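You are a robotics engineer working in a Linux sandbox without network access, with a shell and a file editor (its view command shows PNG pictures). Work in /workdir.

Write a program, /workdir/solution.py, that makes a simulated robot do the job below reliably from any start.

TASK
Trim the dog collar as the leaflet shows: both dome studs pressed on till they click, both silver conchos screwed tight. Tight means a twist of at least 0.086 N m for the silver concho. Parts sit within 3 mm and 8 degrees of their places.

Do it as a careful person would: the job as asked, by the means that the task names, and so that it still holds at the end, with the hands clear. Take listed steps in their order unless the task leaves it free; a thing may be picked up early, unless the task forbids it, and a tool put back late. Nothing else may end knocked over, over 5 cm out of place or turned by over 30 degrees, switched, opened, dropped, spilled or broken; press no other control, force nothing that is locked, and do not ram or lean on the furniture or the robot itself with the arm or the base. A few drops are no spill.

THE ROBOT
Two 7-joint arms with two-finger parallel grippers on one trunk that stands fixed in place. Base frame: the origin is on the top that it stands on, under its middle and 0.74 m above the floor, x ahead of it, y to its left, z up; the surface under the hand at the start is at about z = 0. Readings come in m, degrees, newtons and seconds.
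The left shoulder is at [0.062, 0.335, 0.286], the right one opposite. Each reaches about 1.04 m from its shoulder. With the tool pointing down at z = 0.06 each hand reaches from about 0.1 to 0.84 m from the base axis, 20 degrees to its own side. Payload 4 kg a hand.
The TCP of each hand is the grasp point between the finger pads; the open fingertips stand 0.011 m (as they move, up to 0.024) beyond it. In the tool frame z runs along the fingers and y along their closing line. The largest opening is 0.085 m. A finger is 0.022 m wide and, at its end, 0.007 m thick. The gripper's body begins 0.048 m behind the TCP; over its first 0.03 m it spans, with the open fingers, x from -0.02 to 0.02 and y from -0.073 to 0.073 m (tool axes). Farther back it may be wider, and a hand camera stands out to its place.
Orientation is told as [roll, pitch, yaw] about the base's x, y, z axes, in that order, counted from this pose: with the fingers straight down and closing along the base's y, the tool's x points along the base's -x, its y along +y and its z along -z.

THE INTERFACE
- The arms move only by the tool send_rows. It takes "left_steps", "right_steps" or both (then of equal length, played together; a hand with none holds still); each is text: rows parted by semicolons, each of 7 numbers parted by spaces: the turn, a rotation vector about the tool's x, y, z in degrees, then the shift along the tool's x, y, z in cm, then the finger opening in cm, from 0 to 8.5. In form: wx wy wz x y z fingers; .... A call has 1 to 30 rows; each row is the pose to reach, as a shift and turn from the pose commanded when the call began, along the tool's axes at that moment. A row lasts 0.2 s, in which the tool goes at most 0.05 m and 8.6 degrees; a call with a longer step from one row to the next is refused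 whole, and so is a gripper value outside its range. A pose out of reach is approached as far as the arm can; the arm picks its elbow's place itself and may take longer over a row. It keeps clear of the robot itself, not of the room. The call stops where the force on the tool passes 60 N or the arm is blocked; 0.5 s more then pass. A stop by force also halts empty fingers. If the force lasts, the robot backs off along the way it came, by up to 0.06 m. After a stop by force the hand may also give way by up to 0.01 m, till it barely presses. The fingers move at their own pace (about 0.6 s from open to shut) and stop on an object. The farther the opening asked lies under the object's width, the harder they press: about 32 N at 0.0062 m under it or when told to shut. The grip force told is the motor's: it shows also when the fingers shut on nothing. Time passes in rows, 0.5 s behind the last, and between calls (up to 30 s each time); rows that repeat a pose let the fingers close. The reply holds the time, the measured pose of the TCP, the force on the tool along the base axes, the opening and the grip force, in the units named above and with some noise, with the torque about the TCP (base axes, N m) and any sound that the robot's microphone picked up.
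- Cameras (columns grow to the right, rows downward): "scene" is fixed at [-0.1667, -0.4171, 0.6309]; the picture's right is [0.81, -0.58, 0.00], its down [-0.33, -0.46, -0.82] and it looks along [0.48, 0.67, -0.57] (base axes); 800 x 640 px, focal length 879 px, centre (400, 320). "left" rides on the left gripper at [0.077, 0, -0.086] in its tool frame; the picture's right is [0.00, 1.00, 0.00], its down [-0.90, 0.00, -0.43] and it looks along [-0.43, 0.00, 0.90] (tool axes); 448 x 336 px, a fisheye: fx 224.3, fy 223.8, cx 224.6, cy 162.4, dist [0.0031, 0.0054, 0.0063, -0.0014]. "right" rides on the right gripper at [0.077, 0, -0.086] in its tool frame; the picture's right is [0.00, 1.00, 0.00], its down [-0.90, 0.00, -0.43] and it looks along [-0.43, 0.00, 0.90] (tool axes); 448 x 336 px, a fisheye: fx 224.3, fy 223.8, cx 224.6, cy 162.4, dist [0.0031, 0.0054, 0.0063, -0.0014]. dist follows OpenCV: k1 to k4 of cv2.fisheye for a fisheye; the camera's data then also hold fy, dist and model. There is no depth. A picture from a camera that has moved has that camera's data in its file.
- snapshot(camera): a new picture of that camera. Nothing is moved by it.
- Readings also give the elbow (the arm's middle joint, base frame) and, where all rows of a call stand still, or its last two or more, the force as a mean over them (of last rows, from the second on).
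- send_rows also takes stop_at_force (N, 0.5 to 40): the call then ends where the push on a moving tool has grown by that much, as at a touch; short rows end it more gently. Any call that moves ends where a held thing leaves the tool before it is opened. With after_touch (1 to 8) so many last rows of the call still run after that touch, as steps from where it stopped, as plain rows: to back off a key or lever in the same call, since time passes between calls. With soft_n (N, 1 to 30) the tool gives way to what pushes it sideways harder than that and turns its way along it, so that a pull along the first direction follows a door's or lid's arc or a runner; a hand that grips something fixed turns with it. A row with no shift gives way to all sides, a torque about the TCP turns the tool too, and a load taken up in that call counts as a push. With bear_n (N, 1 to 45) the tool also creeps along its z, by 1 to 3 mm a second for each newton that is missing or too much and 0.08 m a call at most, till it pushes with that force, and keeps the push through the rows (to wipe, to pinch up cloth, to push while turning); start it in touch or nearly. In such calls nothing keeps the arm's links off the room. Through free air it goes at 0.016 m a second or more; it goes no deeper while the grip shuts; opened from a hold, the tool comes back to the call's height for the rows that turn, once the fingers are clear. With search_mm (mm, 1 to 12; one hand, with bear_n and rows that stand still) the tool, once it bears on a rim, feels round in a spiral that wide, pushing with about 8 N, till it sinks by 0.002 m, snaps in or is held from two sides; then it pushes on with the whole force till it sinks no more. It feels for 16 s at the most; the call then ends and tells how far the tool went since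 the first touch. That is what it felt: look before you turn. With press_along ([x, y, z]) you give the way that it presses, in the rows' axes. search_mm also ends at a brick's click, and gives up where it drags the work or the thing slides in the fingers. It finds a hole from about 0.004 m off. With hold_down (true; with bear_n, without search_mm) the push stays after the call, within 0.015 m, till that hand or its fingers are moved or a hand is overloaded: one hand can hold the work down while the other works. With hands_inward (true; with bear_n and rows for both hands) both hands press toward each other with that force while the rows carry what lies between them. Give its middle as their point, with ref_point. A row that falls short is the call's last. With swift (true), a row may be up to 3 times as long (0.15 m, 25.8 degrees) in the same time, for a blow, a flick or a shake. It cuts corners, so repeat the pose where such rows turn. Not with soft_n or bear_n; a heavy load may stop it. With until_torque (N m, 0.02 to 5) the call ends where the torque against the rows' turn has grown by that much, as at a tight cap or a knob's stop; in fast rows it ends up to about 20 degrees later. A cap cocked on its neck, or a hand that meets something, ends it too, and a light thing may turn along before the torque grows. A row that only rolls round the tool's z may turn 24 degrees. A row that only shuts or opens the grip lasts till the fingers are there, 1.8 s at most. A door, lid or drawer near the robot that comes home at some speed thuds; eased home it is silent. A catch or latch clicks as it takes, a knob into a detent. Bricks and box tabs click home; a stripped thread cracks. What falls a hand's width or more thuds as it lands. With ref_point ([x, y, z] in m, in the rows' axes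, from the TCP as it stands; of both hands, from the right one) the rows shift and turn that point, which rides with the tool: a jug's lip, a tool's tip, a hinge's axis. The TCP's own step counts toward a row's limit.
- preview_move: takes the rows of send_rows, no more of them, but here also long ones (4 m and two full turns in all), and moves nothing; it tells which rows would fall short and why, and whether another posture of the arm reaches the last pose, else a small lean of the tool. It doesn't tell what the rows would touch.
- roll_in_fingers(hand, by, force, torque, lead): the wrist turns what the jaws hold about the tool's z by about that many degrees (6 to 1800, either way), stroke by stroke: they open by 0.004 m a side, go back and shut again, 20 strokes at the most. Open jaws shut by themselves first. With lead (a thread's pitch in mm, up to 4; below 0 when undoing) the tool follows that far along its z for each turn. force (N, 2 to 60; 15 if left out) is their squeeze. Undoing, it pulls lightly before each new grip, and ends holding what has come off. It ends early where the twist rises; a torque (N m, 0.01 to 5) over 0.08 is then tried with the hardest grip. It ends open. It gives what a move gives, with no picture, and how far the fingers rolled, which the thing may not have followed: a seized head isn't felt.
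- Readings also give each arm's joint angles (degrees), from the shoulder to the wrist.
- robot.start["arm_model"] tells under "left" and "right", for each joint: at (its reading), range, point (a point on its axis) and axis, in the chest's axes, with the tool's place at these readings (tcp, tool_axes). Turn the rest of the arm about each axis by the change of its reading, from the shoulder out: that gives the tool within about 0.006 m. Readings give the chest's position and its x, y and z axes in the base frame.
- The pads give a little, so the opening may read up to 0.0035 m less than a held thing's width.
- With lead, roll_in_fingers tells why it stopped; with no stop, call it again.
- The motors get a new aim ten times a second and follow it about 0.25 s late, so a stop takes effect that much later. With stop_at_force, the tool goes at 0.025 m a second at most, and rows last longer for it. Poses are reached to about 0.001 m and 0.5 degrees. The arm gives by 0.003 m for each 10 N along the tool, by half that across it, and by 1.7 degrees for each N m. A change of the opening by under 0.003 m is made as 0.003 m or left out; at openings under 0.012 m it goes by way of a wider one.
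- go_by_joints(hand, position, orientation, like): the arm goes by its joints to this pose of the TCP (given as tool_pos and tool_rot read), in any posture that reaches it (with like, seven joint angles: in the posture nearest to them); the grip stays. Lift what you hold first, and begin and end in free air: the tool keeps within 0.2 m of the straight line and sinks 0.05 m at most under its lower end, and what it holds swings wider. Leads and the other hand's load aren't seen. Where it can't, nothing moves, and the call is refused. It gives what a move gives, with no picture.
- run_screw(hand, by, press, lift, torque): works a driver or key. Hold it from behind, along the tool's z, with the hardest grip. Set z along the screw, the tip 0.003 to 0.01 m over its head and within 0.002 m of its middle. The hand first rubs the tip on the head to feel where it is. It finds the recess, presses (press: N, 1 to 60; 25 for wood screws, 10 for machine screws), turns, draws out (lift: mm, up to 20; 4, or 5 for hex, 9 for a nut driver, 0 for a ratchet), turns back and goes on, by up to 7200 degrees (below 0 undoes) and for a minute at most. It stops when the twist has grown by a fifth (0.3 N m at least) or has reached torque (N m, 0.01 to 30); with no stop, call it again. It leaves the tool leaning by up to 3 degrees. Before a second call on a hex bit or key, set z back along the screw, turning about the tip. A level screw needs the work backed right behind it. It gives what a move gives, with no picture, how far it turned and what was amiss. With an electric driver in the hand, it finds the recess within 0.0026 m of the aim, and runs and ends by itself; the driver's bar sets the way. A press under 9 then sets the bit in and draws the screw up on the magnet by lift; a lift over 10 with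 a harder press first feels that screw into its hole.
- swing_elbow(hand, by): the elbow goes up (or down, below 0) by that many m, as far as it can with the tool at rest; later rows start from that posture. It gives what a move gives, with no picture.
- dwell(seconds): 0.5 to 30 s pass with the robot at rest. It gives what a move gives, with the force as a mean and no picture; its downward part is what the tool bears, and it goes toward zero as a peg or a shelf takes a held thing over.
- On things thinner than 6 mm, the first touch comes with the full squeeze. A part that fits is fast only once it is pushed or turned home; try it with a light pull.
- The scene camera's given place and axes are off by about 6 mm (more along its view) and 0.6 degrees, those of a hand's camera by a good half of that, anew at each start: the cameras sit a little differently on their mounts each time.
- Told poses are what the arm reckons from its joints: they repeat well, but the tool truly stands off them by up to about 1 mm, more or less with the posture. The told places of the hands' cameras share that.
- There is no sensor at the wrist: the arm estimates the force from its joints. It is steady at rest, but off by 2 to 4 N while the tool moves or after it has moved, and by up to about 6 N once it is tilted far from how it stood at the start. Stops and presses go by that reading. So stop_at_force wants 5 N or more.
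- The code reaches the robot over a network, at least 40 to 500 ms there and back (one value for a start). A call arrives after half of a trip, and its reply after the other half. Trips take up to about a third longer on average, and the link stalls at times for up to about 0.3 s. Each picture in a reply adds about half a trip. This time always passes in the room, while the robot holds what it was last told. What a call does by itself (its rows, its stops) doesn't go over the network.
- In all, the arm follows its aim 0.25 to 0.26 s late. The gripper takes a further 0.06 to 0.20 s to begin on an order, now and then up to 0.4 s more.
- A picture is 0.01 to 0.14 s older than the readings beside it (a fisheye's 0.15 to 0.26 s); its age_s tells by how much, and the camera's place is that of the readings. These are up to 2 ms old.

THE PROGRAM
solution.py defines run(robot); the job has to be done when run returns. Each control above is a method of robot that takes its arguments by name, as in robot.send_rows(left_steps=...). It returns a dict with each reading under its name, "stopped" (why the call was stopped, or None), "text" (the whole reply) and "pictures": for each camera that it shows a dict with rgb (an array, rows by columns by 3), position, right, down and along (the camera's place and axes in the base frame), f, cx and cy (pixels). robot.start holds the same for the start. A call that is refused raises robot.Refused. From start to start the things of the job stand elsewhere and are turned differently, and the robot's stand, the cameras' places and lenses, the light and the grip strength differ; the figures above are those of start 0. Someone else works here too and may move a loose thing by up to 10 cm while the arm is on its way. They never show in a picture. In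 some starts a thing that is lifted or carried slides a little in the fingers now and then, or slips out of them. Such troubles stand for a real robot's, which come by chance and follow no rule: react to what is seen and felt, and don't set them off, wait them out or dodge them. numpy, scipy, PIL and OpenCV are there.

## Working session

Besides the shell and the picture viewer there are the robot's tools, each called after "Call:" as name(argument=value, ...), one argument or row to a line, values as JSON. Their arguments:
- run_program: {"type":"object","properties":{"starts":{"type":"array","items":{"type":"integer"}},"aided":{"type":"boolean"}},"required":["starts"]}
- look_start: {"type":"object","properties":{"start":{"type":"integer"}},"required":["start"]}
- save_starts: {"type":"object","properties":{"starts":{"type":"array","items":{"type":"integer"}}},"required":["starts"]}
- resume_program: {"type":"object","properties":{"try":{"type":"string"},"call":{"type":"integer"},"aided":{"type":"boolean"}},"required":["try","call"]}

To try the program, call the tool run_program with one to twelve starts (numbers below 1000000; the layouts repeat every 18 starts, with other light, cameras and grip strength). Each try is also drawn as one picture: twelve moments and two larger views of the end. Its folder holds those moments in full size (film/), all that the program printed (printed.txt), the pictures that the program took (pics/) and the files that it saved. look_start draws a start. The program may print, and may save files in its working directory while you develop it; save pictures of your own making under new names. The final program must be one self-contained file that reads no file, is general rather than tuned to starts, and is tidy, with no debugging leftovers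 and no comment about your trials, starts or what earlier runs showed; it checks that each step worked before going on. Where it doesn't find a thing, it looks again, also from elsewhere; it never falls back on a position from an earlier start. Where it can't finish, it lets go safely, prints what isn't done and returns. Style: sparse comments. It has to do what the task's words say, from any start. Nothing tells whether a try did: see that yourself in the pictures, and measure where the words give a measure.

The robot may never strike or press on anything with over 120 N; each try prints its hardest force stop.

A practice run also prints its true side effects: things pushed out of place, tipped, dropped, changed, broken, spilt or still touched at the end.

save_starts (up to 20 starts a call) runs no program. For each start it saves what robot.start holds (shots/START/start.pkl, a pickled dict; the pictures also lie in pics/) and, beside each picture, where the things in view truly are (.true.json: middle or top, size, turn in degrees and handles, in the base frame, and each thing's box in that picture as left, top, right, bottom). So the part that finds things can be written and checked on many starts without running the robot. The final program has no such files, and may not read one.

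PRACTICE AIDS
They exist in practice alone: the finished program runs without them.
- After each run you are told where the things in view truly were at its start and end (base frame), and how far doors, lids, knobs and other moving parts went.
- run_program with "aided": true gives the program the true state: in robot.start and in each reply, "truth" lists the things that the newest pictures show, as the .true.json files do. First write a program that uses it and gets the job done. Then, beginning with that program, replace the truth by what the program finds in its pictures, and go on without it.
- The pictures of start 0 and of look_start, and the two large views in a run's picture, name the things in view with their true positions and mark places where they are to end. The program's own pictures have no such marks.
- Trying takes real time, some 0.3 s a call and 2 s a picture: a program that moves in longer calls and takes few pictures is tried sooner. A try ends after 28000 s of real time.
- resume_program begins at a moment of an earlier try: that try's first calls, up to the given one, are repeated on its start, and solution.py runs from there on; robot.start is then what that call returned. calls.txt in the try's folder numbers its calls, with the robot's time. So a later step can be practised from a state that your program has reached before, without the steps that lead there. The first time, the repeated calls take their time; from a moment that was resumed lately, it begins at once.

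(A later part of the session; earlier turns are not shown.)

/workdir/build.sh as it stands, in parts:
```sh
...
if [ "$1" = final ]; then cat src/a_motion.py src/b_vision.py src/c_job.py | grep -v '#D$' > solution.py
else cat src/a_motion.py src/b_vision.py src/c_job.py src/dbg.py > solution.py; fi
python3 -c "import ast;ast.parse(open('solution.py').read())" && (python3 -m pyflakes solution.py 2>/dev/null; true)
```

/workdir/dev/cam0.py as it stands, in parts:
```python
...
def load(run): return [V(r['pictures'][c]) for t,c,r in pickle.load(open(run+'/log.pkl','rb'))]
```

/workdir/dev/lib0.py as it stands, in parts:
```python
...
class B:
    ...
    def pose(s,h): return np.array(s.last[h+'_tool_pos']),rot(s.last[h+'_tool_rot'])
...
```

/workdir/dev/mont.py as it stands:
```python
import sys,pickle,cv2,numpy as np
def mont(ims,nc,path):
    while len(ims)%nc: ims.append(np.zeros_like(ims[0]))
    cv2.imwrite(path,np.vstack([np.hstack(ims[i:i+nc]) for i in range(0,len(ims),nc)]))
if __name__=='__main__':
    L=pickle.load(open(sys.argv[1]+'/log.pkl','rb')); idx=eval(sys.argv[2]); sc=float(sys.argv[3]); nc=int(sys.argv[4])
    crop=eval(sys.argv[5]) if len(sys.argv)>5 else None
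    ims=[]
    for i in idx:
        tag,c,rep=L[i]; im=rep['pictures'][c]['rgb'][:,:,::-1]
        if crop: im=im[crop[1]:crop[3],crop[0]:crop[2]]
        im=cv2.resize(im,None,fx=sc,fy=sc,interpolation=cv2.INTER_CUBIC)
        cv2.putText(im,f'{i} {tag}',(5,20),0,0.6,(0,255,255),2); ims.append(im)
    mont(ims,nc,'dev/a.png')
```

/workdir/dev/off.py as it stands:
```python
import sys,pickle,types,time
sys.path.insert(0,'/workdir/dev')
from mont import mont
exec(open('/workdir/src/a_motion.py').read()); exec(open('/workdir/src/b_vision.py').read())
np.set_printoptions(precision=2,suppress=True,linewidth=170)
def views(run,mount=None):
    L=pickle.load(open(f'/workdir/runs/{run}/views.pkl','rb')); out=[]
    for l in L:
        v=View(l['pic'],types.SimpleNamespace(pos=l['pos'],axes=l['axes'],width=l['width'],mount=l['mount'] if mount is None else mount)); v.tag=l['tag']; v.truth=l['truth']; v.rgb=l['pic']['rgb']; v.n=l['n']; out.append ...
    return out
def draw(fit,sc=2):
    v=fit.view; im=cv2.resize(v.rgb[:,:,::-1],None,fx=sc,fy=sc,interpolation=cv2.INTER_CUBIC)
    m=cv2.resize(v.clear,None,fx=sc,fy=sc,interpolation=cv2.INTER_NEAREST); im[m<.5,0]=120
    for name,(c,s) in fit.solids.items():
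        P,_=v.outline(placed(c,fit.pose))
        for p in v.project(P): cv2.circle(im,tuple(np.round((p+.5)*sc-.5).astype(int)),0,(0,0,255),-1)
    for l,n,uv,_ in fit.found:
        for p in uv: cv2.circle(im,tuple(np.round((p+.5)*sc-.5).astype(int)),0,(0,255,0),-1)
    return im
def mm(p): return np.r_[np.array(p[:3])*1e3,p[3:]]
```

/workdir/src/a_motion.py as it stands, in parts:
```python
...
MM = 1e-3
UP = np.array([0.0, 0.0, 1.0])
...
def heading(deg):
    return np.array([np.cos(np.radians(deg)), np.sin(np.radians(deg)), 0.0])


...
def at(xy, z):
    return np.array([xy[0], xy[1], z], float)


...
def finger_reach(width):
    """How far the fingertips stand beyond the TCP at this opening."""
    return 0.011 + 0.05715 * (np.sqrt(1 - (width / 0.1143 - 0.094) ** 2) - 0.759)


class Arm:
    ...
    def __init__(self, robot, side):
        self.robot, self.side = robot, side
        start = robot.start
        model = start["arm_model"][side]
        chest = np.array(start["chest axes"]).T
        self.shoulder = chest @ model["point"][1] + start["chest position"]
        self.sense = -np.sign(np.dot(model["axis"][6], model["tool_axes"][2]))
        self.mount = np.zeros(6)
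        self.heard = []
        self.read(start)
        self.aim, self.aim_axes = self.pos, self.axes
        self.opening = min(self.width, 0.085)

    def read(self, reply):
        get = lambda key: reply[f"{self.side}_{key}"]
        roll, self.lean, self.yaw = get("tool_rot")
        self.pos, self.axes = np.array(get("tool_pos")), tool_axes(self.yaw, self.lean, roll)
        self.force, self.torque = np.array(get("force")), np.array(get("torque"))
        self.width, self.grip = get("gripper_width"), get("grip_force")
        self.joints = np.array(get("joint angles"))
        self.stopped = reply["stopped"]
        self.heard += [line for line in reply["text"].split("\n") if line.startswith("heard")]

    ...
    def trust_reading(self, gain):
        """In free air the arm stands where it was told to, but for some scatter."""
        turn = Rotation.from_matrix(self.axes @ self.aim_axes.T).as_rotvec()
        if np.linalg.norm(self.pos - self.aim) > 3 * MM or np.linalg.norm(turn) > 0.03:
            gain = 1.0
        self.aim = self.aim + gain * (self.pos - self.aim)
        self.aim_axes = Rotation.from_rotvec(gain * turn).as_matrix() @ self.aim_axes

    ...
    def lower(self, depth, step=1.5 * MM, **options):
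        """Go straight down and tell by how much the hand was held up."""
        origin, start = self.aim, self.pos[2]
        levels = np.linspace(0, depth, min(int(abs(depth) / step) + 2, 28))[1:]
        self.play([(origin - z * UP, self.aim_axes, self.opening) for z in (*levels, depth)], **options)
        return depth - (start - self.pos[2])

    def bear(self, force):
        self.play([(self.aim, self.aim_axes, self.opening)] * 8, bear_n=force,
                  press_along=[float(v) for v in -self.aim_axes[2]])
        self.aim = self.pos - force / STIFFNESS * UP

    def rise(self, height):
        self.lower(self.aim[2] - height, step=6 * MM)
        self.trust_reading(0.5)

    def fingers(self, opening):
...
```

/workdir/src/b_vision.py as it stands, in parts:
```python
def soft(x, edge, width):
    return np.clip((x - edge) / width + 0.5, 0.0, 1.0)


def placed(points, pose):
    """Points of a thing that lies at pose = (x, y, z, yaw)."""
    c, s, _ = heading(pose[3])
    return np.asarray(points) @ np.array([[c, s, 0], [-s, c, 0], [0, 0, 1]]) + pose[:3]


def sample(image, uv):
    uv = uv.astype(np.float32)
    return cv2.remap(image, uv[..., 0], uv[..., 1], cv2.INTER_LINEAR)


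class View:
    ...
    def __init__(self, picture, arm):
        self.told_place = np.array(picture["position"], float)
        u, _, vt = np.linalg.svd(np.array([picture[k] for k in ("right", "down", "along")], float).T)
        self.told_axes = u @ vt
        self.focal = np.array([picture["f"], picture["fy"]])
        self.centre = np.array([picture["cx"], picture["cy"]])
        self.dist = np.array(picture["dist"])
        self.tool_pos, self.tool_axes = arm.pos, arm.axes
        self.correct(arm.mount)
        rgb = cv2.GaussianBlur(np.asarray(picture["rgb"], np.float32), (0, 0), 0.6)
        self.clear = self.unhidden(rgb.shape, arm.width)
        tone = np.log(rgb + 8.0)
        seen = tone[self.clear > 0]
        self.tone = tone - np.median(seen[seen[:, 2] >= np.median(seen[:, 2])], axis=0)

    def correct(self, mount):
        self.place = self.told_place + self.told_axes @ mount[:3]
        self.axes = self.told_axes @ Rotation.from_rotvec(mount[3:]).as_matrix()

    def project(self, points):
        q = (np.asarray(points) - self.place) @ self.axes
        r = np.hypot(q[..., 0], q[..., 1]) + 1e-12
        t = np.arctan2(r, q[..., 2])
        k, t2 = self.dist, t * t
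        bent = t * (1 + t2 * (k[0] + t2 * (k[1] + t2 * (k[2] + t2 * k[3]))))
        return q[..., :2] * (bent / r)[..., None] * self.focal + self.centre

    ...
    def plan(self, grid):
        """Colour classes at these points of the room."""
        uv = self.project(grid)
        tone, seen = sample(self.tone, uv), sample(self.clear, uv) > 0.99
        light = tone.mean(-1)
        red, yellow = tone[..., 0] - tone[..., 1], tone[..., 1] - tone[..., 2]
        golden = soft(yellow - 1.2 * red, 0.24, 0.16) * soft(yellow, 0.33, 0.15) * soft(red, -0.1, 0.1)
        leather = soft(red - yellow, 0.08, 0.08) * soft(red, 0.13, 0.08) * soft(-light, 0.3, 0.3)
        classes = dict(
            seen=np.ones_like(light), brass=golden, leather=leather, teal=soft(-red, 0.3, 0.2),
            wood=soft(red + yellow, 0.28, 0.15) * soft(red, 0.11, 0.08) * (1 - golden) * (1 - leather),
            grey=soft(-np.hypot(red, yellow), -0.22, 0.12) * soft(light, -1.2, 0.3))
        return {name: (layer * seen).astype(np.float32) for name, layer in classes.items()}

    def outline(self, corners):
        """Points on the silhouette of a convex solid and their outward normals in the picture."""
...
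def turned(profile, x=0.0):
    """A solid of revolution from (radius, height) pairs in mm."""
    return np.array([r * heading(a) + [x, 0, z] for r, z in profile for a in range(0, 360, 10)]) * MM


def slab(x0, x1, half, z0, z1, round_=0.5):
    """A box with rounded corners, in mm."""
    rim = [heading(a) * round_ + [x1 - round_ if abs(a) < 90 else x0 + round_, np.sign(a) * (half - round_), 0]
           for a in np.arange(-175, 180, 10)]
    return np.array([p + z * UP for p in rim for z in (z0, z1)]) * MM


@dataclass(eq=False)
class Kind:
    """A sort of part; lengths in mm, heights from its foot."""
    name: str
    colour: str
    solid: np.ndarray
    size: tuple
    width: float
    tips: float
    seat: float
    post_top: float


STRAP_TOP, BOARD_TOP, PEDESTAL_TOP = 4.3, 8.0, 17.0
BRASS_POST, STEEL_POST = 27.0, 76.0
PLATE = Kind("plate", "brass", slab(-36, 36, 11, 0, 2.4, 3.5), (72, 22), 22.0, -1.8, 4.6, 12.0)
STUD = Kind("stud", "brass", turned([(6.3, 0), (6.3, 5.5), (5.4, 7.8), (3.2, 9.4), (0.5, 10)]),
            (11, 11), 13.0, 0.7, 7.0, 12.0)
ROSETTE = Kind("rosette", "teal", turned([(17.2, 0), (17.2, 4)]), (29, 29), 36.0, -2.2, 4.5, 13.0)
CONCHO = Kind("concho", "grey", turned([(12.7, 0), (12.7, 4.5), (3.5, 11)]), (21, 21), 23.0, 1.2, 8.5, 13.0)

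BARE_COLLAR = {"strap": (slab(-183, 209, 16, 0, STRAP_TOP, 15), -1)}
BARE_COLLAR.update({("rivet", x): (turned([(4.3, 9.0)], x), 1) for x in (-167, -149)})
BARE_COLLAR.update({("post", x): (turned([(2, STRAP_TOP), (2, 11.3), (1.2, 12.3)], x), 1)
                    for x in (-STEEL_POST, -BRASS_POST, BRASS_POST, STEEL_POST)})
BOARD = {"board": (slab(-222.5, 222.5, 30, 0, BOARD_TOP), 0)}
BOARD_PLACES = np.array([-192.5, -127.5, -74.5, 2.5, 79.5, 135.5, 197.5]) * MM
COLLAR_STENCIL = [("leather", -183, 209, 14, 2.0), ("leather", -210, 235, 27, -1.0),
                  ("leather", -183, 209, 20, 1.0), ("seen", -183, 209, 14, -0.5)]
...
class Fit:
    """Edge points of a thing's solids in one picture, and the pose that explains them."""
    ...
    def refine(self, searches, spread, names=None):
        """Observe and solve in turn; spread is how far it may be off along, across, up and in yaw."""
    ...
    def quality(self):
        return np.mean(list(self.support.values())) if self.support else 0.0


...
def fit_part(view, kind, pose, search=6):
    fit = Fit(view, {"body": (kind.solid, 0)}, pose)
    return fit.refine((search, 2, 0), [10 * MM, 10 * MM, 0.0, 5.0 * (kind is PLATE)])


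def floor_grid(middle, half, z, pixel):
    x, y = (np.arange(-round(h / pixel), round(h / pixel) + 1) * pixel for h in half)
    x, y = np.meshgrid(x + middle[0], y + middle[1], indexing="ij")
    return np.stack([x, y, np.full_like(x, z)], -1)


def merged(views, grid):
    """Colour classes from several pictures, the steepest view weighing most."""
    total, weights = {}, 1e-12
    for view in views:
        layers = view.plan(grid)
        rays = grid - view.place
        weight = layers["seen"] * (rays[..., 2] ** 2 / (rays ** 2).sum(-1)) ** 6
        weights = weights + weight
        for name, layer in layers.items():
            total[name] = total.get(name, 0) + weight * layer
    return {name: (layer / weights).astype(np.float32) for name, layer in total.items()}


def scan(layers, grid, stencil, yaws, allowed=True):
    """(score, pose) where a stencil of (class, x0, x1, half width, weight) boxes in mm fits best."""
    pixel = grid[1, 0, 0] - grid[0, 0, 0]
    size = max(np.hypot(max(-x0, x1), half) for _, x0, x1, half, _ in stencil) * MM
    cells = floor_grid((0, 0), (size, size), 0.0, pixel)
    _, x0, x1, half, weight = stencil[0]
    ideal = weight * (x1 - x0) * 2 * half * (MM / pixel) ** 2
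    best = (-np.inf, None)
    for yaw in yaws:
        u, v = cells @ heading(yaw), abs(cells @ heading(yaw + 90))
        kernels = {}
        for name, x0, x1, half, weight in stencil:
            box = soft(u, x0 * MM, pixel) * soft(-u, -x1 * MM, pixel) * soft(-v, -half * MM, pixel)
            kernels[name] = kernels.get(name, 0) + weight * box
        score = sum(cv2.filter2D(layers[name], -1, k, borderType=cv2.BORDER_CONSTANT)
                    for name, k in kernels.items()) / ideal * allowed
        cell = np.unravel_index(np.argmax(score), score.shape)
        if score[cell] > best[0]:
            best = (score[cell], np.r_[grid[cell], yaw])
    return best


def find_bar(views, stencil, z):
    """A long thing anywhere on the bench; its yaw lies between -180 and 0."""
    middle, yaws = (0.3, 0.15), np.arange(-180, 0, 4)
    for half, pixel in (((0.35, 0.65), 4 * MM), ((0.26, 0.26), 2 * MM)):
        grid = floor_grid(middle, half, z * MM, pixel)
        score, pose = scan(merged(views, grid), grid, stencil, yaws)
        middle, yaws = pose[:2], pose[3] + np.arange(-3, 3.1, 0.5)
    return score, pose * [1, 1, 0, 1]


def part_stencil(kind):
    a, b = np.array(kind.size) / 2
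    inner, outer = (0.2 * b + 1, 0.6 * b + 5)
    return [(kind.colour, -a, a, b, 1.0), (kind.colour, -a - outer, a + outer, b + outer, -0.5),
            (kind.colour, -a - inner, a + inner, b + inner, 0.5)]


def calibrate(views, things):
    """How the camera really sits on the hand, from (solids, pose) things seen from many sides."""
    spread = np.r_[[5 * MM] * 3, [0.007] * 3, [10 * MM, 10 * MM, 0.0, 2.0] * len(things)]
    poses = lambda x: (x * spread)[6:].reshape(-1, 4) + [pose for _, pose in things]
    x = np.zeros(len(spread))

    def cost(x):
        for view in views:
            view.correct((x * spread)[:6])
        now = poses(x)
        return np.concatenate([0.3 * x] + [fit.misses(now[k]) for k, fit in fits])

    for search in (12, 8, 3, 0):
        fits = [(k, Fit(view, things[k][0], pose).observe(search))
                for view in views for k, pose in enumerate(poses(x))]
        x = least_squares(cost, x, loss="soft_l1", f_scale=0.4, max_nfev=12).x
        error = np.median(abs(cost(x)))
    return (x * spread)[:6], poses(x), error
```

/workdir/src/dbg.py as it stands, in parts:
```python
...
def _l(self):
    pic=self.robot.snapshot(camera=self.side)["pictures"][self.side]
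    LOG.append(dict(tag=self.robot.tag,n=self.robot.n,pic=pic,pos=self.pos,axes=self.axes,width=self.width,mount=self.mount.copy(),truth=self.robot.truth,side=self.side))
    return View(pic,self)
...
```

Call:
run_program(
  starts=[6,0],
  aided=true,
)

```text
start 6: the program ran to its end; ended at 119 s after 68 calls; force stops 0; side effects: none; picture: runs/021_start6/film.png
truly, at the start (base frame, m): dog collar middle [0.258, 0.116, 0.006], turned 100.0 degrees; brass plate middle [0.405, 0.077, 0.018], turned -90.0 degrees; leather rosette middle [0.405, 0.272, 0.019], turned -90.0 degrees; leather rosette middle [0.405, -0.056, 0.019], turned -90.0 degrees; silver concho middle [0.405, 0.207, 0.022], turned 90.0 degrees; dome stud middle [0.405, 0.154, 0.022], turned 90.0 degrees; silver concho middle [0.405, -0.118, 0.022], turned 90.0 degrees; dome stud middle [0.405, 0.0, 0.022], turned 90.0 degrees; collar leaflet middle [0.589, 0.017, 0.133], turned -98.0 degrees; peg board middle [0.405, 0.08, 0.01], turned -90.0 degrees; leather ring middle [0.33, -0.24, 0.006], turned -90.0 degrees; leather ring middle [0.26, -0.24, 0.006], turned -90.0 degrees; maul head middle [0.42, -0.295, 0.031], turned -90.0 degrees; leather ring middle [0.33, -0.31, 0.006], turned -90.0 degrees; leather ring middle [0.26, -0.31, 0.006], turned -90.0 degrees
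truly, at the end (base frame, m): dog collar middle [0.258, 0.116, 0.006], turned 100.0 degrees; brass plate middle [0.405, 0.077, 0.018], turned -90.0 degrees; leather rosette middle [0.405, 0.272, 0.019], turned -90.0 degrees; leather rosette middle [0.405, -0.056, 0.019], turned -90.0 degrees; silver concho middle [0.405, 0.207, 0.022], turned 90.0 degrees; dome stud middle [0.405, 0.154, 0.022], turned 90.0 degrees; silver concho middle [0.405, -0.118, 0.022], turned 90.0 degrees; dome stud middle [0.405, 0.0, 0.022], turned 90.0 degrees; peg board middle [0.405, 0.08, 0.01], turned -90.0 degrees; leather ring middle [0.33, -0.24, 0.006], turned -90.0 degrees; maul head middle [0.42, -0.295, 0.031], turned -90.0 degrees; collar leaflet middle [0.589, 0.017, 0.133], turned -98.0 degrees; leather ring middle [0.26, -0.24, 0.006], turned -90.0 degrees; leather ring middle [0.33, -0.31, 0.006], turned -90.0 degrees; leather ring middle [0.26, -0.31, 0.006], turned -90.0 degrees; maul leaflet middle [0.619, -0.45, 0.133], turned -90.0 degrees

start 0: the program ran to its end; ended at 118 s after 68 calls; force stops 0; side effects: none; picture: runs/021_start0/film.png
truly, at the start (base frame, m): dog collar middle [0.193, 0.177, 0.006], turned 99.0 degrees; brass plate middle [0.385, 0.069, 0.018], turned -91.0 degrees; leather rosette middle [0.388, 0.264, 0.019], turned -91.0 degrees; leather rosette middle [0.383, -0.064, 0.019], turned -91.0 degrees; silver concho middle [0.387, 0.199, 0.022], turned 89.0 degrees; dome stud middle [0.386, 0.146, 0.022], turned 89.0 degrees; silver concho middle [0.382, -0.126, 0.022], turned 89.0 degrees; dome stud middle [0.383, -0.008, 0.022], turned 89.0 degrees; peg board middle [0.385, 0.071, 0.01], turned -91.0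 degrees; collar leaflet middle [0.571, 0.16, 0.133], turned -90.0 degrees; leather ring middle [0.33, -0.24, 0.006], turned -90.0 degrees; leather ring middle [0.26, -0.24, 0.006], turned -90.0 degrees; maul head middle [0.42, -0.295, 0.031], turned -90.0 degrees; leather ring middle [0.33, -0.31, 0.006], turned -90.0 degrees; leather ring middle [0.26, -0.31, 0.006], turned -90.0 degrees
truly, at the end (base frame, m): dog collar middle [0.193, 0.177, 0.006], turned 99.0 degrees; brass plate middle [0.385, 0.069, 0.018], turned -91.0 degrees; leather rosette middle [0.388, 0.264, 0.019], turned -91.0 degrees; leather rosette middle [0.383, -0.064, 0.019], turned -91.0 degrees; silver concho middle [0.387, 0.199, 0.022], turned 89.0 degrees; dome stud middle [0.386, 0.146, 0.022], turned 89.0 degrees; silver concho middle [0.382, -0.126, 0.022], turned 89.0 degrees; dome stud middle [0.383, -0.008, 0.022], turned 89.0 degrees; leather ring middle [0.33, -0.24, 0.006], turned -90.0 degrees; peg board middle [0.385, 0.071, 0.01], turned -91.0 degrees; leather ring middle [0.26, -0.24, 0.006], turned -90.0 degrees; maul head middle [0.42, -0.295, 0.031], turned -90.0 degrees; leather ring middle [0.33, -0.31, 0.006], turned -90.0 degrees; leather ring middle [0.26, -0.31, 0.006], turned -90.0 degrees; collar leaflet middle [0.571, 0.16, 0.133], turned -90.0 degrees; maul leaflet middle [0.619, -0.45, 0.133], turned -90.0 degrees
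```

```bash
cd /workdir && for r in runs/021*; do echo $r; cut -d' ' -f4- $r/notes.txt; done
```

```text
runs/021_start0
touch -90 0.0220 0 -0.2/2N -0.2/5N -0.3/9N -0.3/13N 0.0224
touch 90 0.0220 0 -0.4/2N -0.5/5N -0.5/9N -0.5/14N 0.0224
touch -90 0.0000 0 -0.2/2N -0.3/5N -0.3/9N -0.3/13N 0.0000
touch -90 0.0360 0 -0.2/3N -0.4/6N -0.3/10N -0.4/14N 0.0368
touch -90 0.0220 0 -0.3/-0N -0.4/5N -0.4/10N -0.4/15N 0.0224
touch -90 0.0220 0 -0.2/1N -0.3/4N -0.3/8N -0.4/11N 0.0224
touch -90 0.0220 0.0080 0.6/4N 0.6/7N 0.6/10N 0.5/13N 0.0221
touch -90 0.0220 0.0080 0.6/3N 0.5/8N 0.5/12N 0.4/17N 0.0227
runs/021_start6
touch -90 0.0220 0 -1.4/0N -1.5/4N -1.5/8N -1.6/12N 0.0223
touch 90 0.0220 0 -1.5/0N -1.7/4N -1.7/8N -1.7/13N 0.0229
touch -90 0.0000 0 -1.2/-0N -1.7/3N -1.7/7N -1.7/11N 0.0000
touch -90 0.0360 0 -0.8/-1N -1.5/3N -1.5/6N -1.5/10N 0.0363
touch -90 0.0220 0 -0.6/0N -1.3/5N -1.3/8N -1.3/13N 0.0220
touch -90 0.0220 0 -1.6/0N -1.7/4N -1.7/7N -1.7/10N 0.0220
touch -90 0.0220 0.0080 -1.0/0N -1.1/4N -1.1/6N -1.1/9N 0.0220
touch -90 0.0220 0.0080 -0.4/2N -0.5/8N -0.5/12N -0.5/17N 0.0223
```

```bash
cd /workdir && cat > dev/t11.py <<'E'
exec(open('/workdir/dev/off.py').read())
ims=[]
for run,items in (('020_start0',[(40,41,'c'),(15,16,'s')]),('020_start6',[(36,37,'c'),(31,32,'c'),(13,14,'s')])):
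    V=views(run)
    for a,b,k in items:
        kind=CONCHO if k=='c' else STUD
        g=np.r_[at(V[a].place,0.017),0.]
        f=fit_part(V[a],kind,g); p=f.pose
        if k=='c':
            out=[]
            for r,z in ((3.4,11),(12.5,4)):
                fs=[Fit(V[i],{'t':(turned([(r,z)]),1 if r<5 else 0)},p).refine((6,2,0),[.01,.01,0,0]) for i in (a,b)]
                rays=[(q.pose[:3]+z*MM*UP-q.view.place) for q in fs]; rays=[d/d[2] for d in rays]
                dz=-np.dot(rays[1][:2]-rays[0][:2],fs[1].pose[:2]-fs[0].pose[:2])/np.sum((rays[1][:2]-rays[0][:2])**2)
                sz=[np.mean(((q.view.project(placed(q.found[0][0],q.pose))-q.found[0][2])*q.found[0][1]).sum(1)) for q in fs]
                out.append((r,round(z+dz*1e3,1),mm(fs[0].pose-p)[:2],np.round(sz,2),[round(q.quality(),2) for q in fs]))
            print(run,a,out)
        for i in (a,b):
            v=V[i]; c=v.project(p[:3]+[0,0,.004]); x,y=np.round(c).astype(int); R=26
            im=cv2.resize(v.rgb[y-R:y+R,x-R:x+R,::-1],None,fx=4.6,fy=4.6,interpolation=cv2.INTER_CUBIC)
            P,_=v.outline(placed(kind.solid,p))
            for q in v.project(P): cv2.circle(im,tuple(np.round((q-[x-R,y-R]+.5)*4.6-.5).astype(int)),1,(0,0,255),-1)
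            ims.append(im)
mont(ims,5,'/workdir/dev/a.png')
E
python3 dev/t11.py
```

```text
020_start0 40 [(3.4, np.float64(11.1), array([-0.09, -0.15]), array([0.48, 0.55]), [np.float64(1.0), np.float64(1.0)]), (12.5, np.float64(5.3), array([0.12, 0.04]), array([-0.48, -0.23]), [np.float64(1.0), np.float64(0.96)])]
020_start6 36 [(3.4, np.float64(11.7), array([-0.38, -0.14]), array([0.54, 0.55]), [np.float64(1.0), np.float64(1.0)]), (12.5, np.float64(5.8), array([-0.01, -0.  ]), array([-0.37, -0.33]), [np.float64(0.98), np.float64(0.95)])]
020_start6 31 [(3.4, np.float64(11.1), array([-0.16, -0.03]), array([0.65, 0.59]), [np.float64(1.0), np.float64(0.94)]), (12.5, np.float64(5.0), array([-0.03,  0.01]), array([-0.65, -0.37]), [np.float64(1.0), np.float64(0.93)])]
```

View /workdir/dev/a.png

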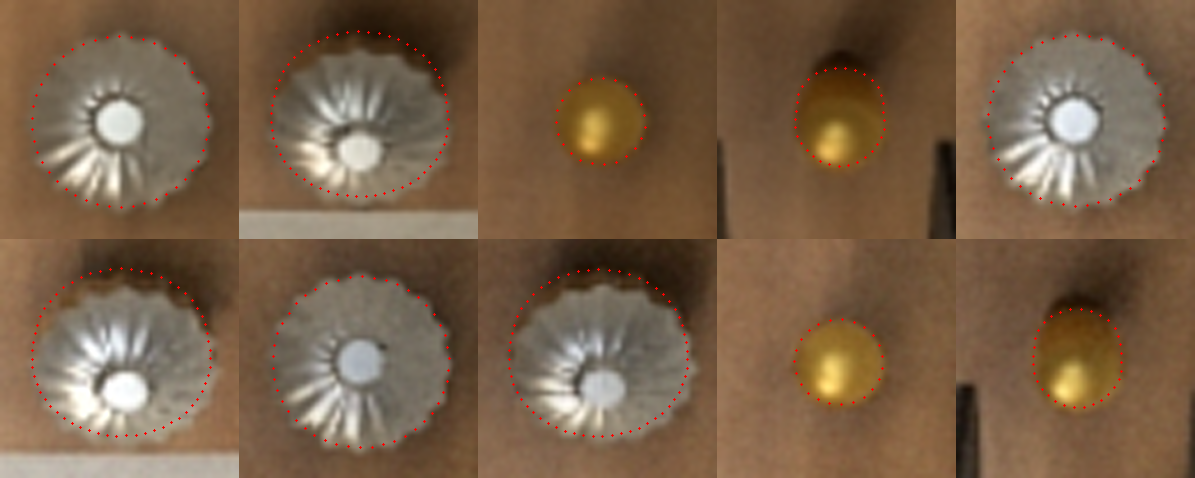

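```bash
cd /workdir && cp -r src dev/src_v1 && python3 - <<'E'
p='src/a_motion.py'; s=open(p).read()
s=s.replace('''        self.mount = np.zeros(6)
''','''        self.mount, self.offset = np.zeros(6), np.zeros(3)
''')
s=s.replace('''self.pos, self.axes = np.array(get("tool_pos")), tool_axes''','''self.pos, self.axes = get("tool_pos") + self.offset, tool_axes''')
s=s.replace('''    def bear(self, force):
''','''    def tips(self):
        """Height of the lowest corner of the fingertips."""
        return self.pos[2] - finger_reach(self.width) * -self.axes[2, 2] - 0.011 * abs(self.axes[2, 0])

    def bear(self, force):
''')
s=s.replace('''        self.lower(self.aim[2] - height, step=6 * MM)
        self.trust_reading(0.5)
''','''        if height > self.pos[2] + MM:
            self.lower(self.aim[2] - height, step=6 * MM)
            self.trust_reading(0.5)
''')
open(p,'w').write(s)

p='src/b_vision.py'; s=open(p).read()
s=s.replace('''self.told_place = np.array(picture["position"], float)''','''self.told_place = picture["position"] + arm.offset''')
s=s.replace('''seen[:, 2] >= np.median(seen[:, 2])], axis=0)
''','''seen[:, 2] >= np.median(seen[:, 2])], axis=0)
        light = self.tone.mean(-1)
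        detail = abs(cv2.GaussianBlur(light, (0, 0), 0.7) - cv2.GaussianBlur(light, (0, 0), 2.5))
        self.busy = cv2.GaussianBlur(cv2.dilate(detail, np.ones((5, 5), np.uint8)), (0, 0), 1.0)
''')
s=s.replace('''        classes = dict(
''','''        grey = soft(-np.hypot(red, yellow), -0.22, 0.12) * soft(light, -1.2, 0.3)
        busy = soft(sample(self.busy, uv), 0.06, 0.06)
        classes = dict(
''')
s=s.replace('''            grey=soft(-np.hypot(red, yellow), -0.22, 0.12) * soft(light, -1.2, 0.3))''','''            silver=grey * busy, bench=grey * (1 - busy))''')
a=s.index('@dataclass(eq=False)'); b=s.index('BARE_COLLAR = ')
s=s[:a]+'''@dataclass(eq=False)
class Kind:
    """A sort of part; lengths in mm, heights from its foot."""
    name: str
    colour: str
    size: tuple
    width: float
    tips: float
    post_top: float
    seat: float
    solid: np.ndarray
    outlines: dict = None

    def __post_init__(self):
        self.outlines = self.outlines or {"body": (self.solid, 0)}
        self.height = self.solid[:, 2].max() / MM


STRAP_TOP, BOARD_TOP, PEDESTAL_TOP = 4.3, 8.0, 17.0
BRASS_POST, STEEL_POST = 27.0, 76.0
PLATE = Kind("plate", "brass", (72, 22), 22.0, -2.8, 12.0, 4.6, slab(-36, 36, 11, 0, 2.4, 3.5))
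STUD = Kind("stud", "brass", (11, 11), 13.0, 0.7, 12.0, 7.0,
            turned([(6.3, 0), (6.3, 5.5), (5.4, 7.8), (3.2, 9.4), (0.5, 10)]))
ROSETTE = Kind("rosette", "teal", (29, 29), 36.0, -2.8, 13.0, 4.5, turned([(17.2, 0), (17.2, 4)]))
CONCHO = Kind("concho", "silver", (21, 21), 22.5, 0.7, 13.0, 8.5, turned([(12.9, 0), (12.9, 5.3), (3, 11)]),
              {"rim": (turned([(12.9, 5.3)]), 0), "cap": (turned([(3.0, 11.0)]), 1)})

'''+s[b:]
s=s.replace('''fit = Fit(view, {"body": (kind.solid, 0)}, pose)''','''fit = Fit(view, kind.outlines, pose)''')
s=s.replace('''def calibrate(views, things):
    """How the camera really sits on the hand, from (solids, pose) things seen from many sides."""
    spread = np.r_[[5 * MM] * 3, [0.007] * 3, [10 * MM, 10 * MM, 0.0, 2.0] * len(things)]''','''def calibrate(views, things, mount):
    """Poses of (solids, pose) things seen from many sides, and the camera's mount if not yet known."""
    free = not mount.any()
    spread = np.r_[[5 * MM * free] * 3, [0.007 * free] * 3, [10 * MM, 10 * MM, 0.0, 2.0] * len(things)]''')
s=s.replace("view.correct((x * spread)[:6])","view.correct(mount + (x * spread)[:6])")
s=s.replace("return (x * spread)[:6], poses(x), error","return mount + (x * spread)[:6], poses(x), error")
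s=s.replace('''def merged(views, grid):''','''def distance(grid, a, b=None):
    """From each cell to a point, or to the stretch between two points, in plan."""
    offsets, run = grid[..., :2] - a[:2], np.zeros(2) if b is None else b[:2] - a[:2]
    share = np.clip(offsets @ run / (run @ run + 1e-12), 0, 1)
    return np.linalg.norm(offsets - share[..., None] * run, axis=-1)


def merged(views, grid):''')
s=s.replace('''def scan(layers, grid, stencil, yaws, allowed=True):
    """(score, pose) where a stencil of (class, x0, x1, half width, weight) boxes in mm fits best."""
''','''def match(layers, grid, stencil, yaw):
    """How well a stencil of (class, x0, x1, half width, weight) boxes in mm fits at each cell."""
''')
a=s.index('    best = (-np.inf, None)'); b=s.index('def find_bar')
s=s[:a]+'''    u, v = cells @ heading(yaw), abs(cells @ heading(yaw + 90))
    kernels = {}
    for name, x0, x1, half, weight in stencil:
        box = soft(u, x0 * MM, pixel) * soft(-u, -x1 * MM, pixel) * soft(-v, -half * MM, pixel)
        kernels[name] = kernels.get(name, 0) + weight * box
    return sum(cv2.filter2D(layers[name], -1, k, borderType=cv2.BORDER_CONSTANT) for name, k in kernels.items()) / ideal


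def scan(layers, grid, stencil, yaws, allowed=True):
    """Score and pose of the best match."""
    best = (-np.inf, None)
    for yaw in yaws:
        score = match(layers, grid, stencil, yaw) * allowed
        cell = np.unravel_index(np.argmax(score), score.shape)
        if score[cell] > best[0]:
            best = (score[cell], np.r_[grid[cell], yaw])
    return best


'''+s[b:]
open(p,'w').write(s)
p='dev/off.py'; s=open(p).read()
s=s.replace("types.SimpleNamespace(pos=","types.SimpleNamespace(offset=l.get('offset',np.zeros(3)),pos=")
open(p,'w').write(s)
p='src/dbg.py'; s=open(p).read()
s=s.replace("mount=self.mount.copy(),","mount=self.mount.copy(),offset=self.offset.copy(),")
open(p,'w').write(s)
E
cat > dev/t12.py <<'E'
exec(open('/workdir/dev/off.py').read())
ims=[]
for run in sys.argv[1].split(','):
    V=views(run)[-10:]
    t=time.time()
    maps=[]
    for z in (.005,.021):
        grid=floor_grid((.31,.15),(.24,.4),z,1.5*MM); maps.append((grid,merged(V,grid)))
    for kind in (PLATE,STUD,ROSETTE,CONCHO):
        out=[]; ok=np.ones(grid.shape[:2],bool)
        for _ in range(4):
            sc,p=max((scan(l,g,part_stencil(kind),range(-180,0,10) if kind is PLATE else [0],ok) for g,l in maps),key=lambda r:r[0])
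            ok&=distance(grid,p)>.02; out.append(f'{sc:.2f}@{p[0]*1e3:.0f},{p[1]*1e3:.0f},{p[2]*1e3:.0f}')
        print(run,kind.name,*out)
    print(time.time()-t)
    l=maps[0][1]
    im=np.dstack([l['silver']+l['teal']*.6+.3*l['bench'],l['silver']+l['brass']+l['teal']*.6+.3*l['bench']+.2*l['wood'],l['silver']+l['brass']+l['leather']*.6+.3*l['bench']+.5*l['wood']])
    ims.append((im.clip(0,1)*255).astype(np.uint8)[::-1,::-1])
mont(ims,2,'/workdir/dev/a.png')
E
python3 dev/t12.py 020_start0,020_start6
```

```text
020_start0 plate 0.88@246,188,5 0.59@248,166,5 0.58@241,207,5 0.39@238,228,5
020_start0 stud 0.76@229,246,5 0.74@194,152,5 0.39@212,33,5 0.38@217,13,5
020_start0 rosette 0.95@224,106,5 0.92@216,314,5 0.16@220,126,21 0.14@211,294,21
020_start0 concho 0.71@540,-222,21 0.69@538,-39,21 0.62@474,-38,5 0.62@540,441,5
1.7146339416503906
020_start6 plate 0.96@432,79,5 0.64@432,58,5 0.63@432,100,5 0.35@432,37,5
020_start6 stud 0.83@284,184,5 0.81@302,98,5 0.34@282,-27,5 0.32@286,-47,5
020_start6 rosette 0.93@349,-6,5 0.92@283,254,5 0.21@354,13,21 0.16@264,258,21
020_start6 concho 0.72@196,428,21 0.67@540,438,5 0.66@330,39,5 0.62@348,-240,21
1.7675368785858154
```

View /workdir/dev/a.png

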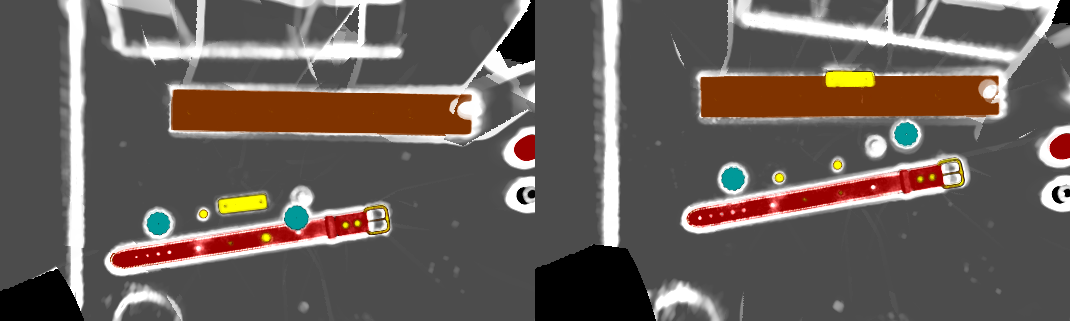

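```bash
cd /workdir && python3 - <<'E'
p='src/b_vision.py'; s=open(p).read()
s=s.replace('''        light = self.tone.mean(-1)
        detail = abs(cv2.GaussianBlur(light, (0, 0), 0.7) - cv2.GaussianBlur(light, (0, 0), 2.5))
        self.busy = cv2.GaussianBlur(cv2.dilate(detail, np.ones((5, 5), np.uint8)), (0, 0), 1.0)
''','''        fine, middling, coarse = (cv2.GaussianBlur(self.tone.mean(-1), (0, 0), s) for s in (0.7, 2.5, 6.0))
        self.busy = cv2.GaussianBlur(cv2.dilate(abs(fine - middling), np.ones((5, 5), np.uint8)), (0, 0), 1.0)
        self.shine = fine - coarse
''')
s=s.replace('''            silver=grey * busy, bench=grey * (1 - busy))''','''            silver=grey * busy, bench=grey * (1 - busy), glint=grey * soft(sample(self.shine, uv), 0.2, 0.2))''')
a=s.index('def part_stencil'); b=s.index('def calibrate')
s=s[:a]+'''def part_stencil(kind):
    if kind is CONCHO:
        return [("glint", -2.3, 2.3, 2.3, 1.0), ("glint", -14, 14, 14, -0.03), ("silver", -9, 9, 9, 0.04),
                ("seen", -9, 9, 9, -0.02)]
    a, b = np.array(kind.size) / 2
    inner, outer = (0.2 * b + 1, 0.6 * b + 5)
    return [(kind.colour, -a, a, b, 1.0), (kind.colour, -a - outer, a + outer, b + outer, -0.5),
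            (kind.colour, -a - inner, a + inner, b + inner, 0.5)]


'''+s[b:]
open(p,'w').write(s)
E
cat > dev/t12.py <<'E'
exec(open('/workdir/dev/off.py').read())
ref=pickle.load(open('/workdir/dev/ref.pkl','rb'))
ims=[]
for run in sys.argv[1].split(','):
    V=views(run)
    V=V[-10:] if run>'020' else V[:10]
    if run in ref:
        m=ref[run]['mount'] if isinstance(ref[run],dict) else ref[run][0]
        for v in V: v.correct(m)
    else:
        m=pickle.load(open(f'/workdir/runs/{run}/views.pkl','rb'))[-1]['mount']
        for v in V: v.correct(m)
    maps=[]
    for z in (.011,.0195,.028):
        grid=floor_grid((.31,.15),(.24,.4),z,1.5*MM); maps.append((grid,merged(V,grid)))
    for kind in (CONCHO,):
        out=[]; ok=np.ones(grid.shape[:2],bool)
        for _ in range(6):
            sc,p=max((scan(l,g,part_stencil(kind),[0],ok) for g,l in maps),key=lambda r:r[0])
            ok&=distance(grid,p)>.02
            v=min(V,key=lambda v:np.linalg.norm((v.place-p[:3])[:2])/v.place[2]+(sample(v.clear,v.project(p[None,None,:3]))[0,0]<1))
            f=fit_part(v,kind,p-[0,0,.011,0],3)
            out.append(f'{sc:.2f}@{p[0]*1e3:.0f},{p[1]*1e3:.0f},{p[2]*1e3:.0f}q'+'/'.join(f'{q:.1f}' for q in f.support.values()))
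        print(run,*out)
E
python3 dev/t12.py 020_start0,020_start6,016_start13,014_start1,014_start2,014_start7,014_start16,012_start8
```

```text
020_start0 1.06@374,-122,28q0.9/0.8 0.94@244,-248,20q0.6/0.2 0.94@380,-142,11q1.0/0.2 0.94@268,-248,20q0.8/0.4 0.89@271,-219,28q0.5/0.2 0.87@448,-248,20q0.6/0.5
020_start6 0.97@404,-119,20q0.8/0.2 0.97@247,-249,20q0.5/0.6 0.95@271,-248,20q0.9/0.4 0.93@275,-228,20q0.6/0.3 0.92@547,-214,20q0.6/0.6 0.87@248,-214,11q0.3/0.4
016_start13 1.04@416,-107,20q0.7/0.5 0.93@270,-248,20q0.9/0.4 0.93@247,-248,20q0.6/0.3 0.85@403,214,20q0.2/0.9 0.84@542,-248,28q0.5/0.5 0.83@486,-249,28q0.7/0.3
014_start1 1.00@500,-36,28q0.1/0.4 0.96@436,279,20q 0.95@542,-62,28q0.3/0.4 0.95@514,189,11q1.0/0.7 0.94@416,252,20q0.7/0.4 0.92@250,90,20q0.8/0.6
014_start2 1.04@300,-111,28q1.0/0.1 0.97@304,-131,11q1.0/0.2 0.94@301,206,20q1.0/0.0 0.94@433,-249,20q0.7/0.5 0.94@148,-230,28q1.0/0.2 0.93@170,-234,28q0.7/0.3
014_start7 1.01@342,-30,11q0.9/0.0 0.97@350,294,28q1.0/0.2 0.94@244,-249,11q0.7/0.2 0.93@73,382,11q 0.91@90,362,28q 0.89@458,-53,28q0.5/0.3
014_start16 1.04@480,368,28q0.4/0.7 1.04@498,381,11q0.5/0.7 1.01@361,70,20q1.0/0.0 0.95@235,-249,28q0.8/0.5 0.91@340,396,20q0.9/0.5 0.90@71,-24,28q0.3/0.5
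012_start8 1.06@404,206,20q0.8/1.0 0.97@242,-249,11q0.7/0.2 0.90@270,-245,20q0.9/0.4 0.88@406,-117,20q1.0/1.0 0.77@346,-75,28q0.9/0.5 0.76@240,-225,28q0.6/0.2
```

```bash
cd /workdir && python3 - <<'E'
p='src/b_vision.py'; s=open(p).read()
a=s.index('        fine, middling, coarse ='); b=s.index('    def correct(')
s=s[:a]+'''        fine, coarse = (cv2.GaussianBlur(self.tone.mean(-1), (0, 0), s) for s in (0.8, 2.5))
        self.busy = cv2.GaussianBlur(cv2.dilate(abs(fine - coarse), np.ones((5, 5), np.uint8)), (0, 0), 1.0)
        core = cv2.erode(fine, np.ones((3, 3), np.uint8))
        ring = [np.roll(fine, np.round(5.5 * heading(a)[:2]).astype(int), (0, 1)) for a in range(0, 360, 30)]
        self.spot = cv2.dilate(core - np.sort(ring, axis=0)[-4], np.ones((7, 7), np.uint8))

'''+s[b:]
s=s.replace("soft(sample(self.shine, uv), 0.2, 0.2)","soft(sample(self.spot, uv), 0.15, 0.2)")
s=s.replace('''[("glint", -2.3, 2.3, 2.3, 1.0), ("glint", -14, 14, 14, -0.03), ("silver", -9, 9, 9, 0.04),
                ("seen", -9, 9, 9, -0.02)]''','''[("glint", -2.5, 2.5, 2.5, 1.0), ("silver", -9, 9, 9, 0.08), ("seen", -9, 9, 9, -0.07)]''')
open(p,'w').write(s)
E
python3 dev/t12.py 020_start0,020_start6,016_start13,014_start1,014_start2,014_start7,014_start16,012_start8
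```

```text
020_start0 1.00@380,-132,20q1.0/0.3 0.75@254,93,11q0.7/1.0 0.75@469,18,11q0.5 0.62@376,-152,11q0.9/0.9 0.60@372,-114,28q0.9/0.4 0.41@180,254,11q0.4/1.0
020_start6 1.11@404,-120,20q0.8/0.2 0.71@330,36,11q0.9/1.0 0.42@414,-138,11q0.8/0.1 0.41@496,62,11q0.2 0.35@242,194,11q0.6/1.0 0.26@517,225,11q0.2
016_start13 1.11@418,-108,20q0.7/0.5 0.76@404,214,20q0.9/1.0 0.29@301,190,11q0.4/1.0 0.26@344,-236,28q0.7/0.5 0.24@536,3,28q0.2 0.23@534,246,28q0.2
014_start1 1.09@192,-246,28q0.8/0.5 0.88@517,146,11q0.8/0.6 0.87@496,146,28q0.8/0.4 0.81@511,188,11q1.0/0.6 0.79@490,184,28q1.0/0.6 0.77@254,90,11q1.0/0.8
014_start2 1.12@301,-114,28q0.9/0.1 1.12@307,-134,11q1.0/0.2 1.00@500,-66,28q 0.92@302,206,20q1.0/0.0 0.66@530,-89,20q 0.46@217,-243,28q0.7/0.5
014_start7 1.11@355,298,20q1.0/0.3 0.97@342,-32,11q0.9/0.0 0.45@332,-14,28q0.5/0.7 0.35@77,376,11q 0.34@98,350,28q0.3/0.2 0.29@107,332,20q0.4/0.3
014_start16 1.10@362,70,20q1.0/0.0 1.00@342,394,20q0.8/0.5 0.45@250,-207,11q0.7/0.2 0.41@246,-188,28q0.8/0.1 0.30@240,-246,28q0.8/0.5 0.17@232,-138,11q0.5/0.2
012_start8 1.13@406,207,20q0.8/1.0 0.81@368,-74,11q0.5/0.2 0.76@384,-50,28q1.0/0.0 0.39@350,-83,11q0.9/0.5 0.35@328,-70,28q0.9/0.5 0.34@544,40,28q0.8/0.0
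```

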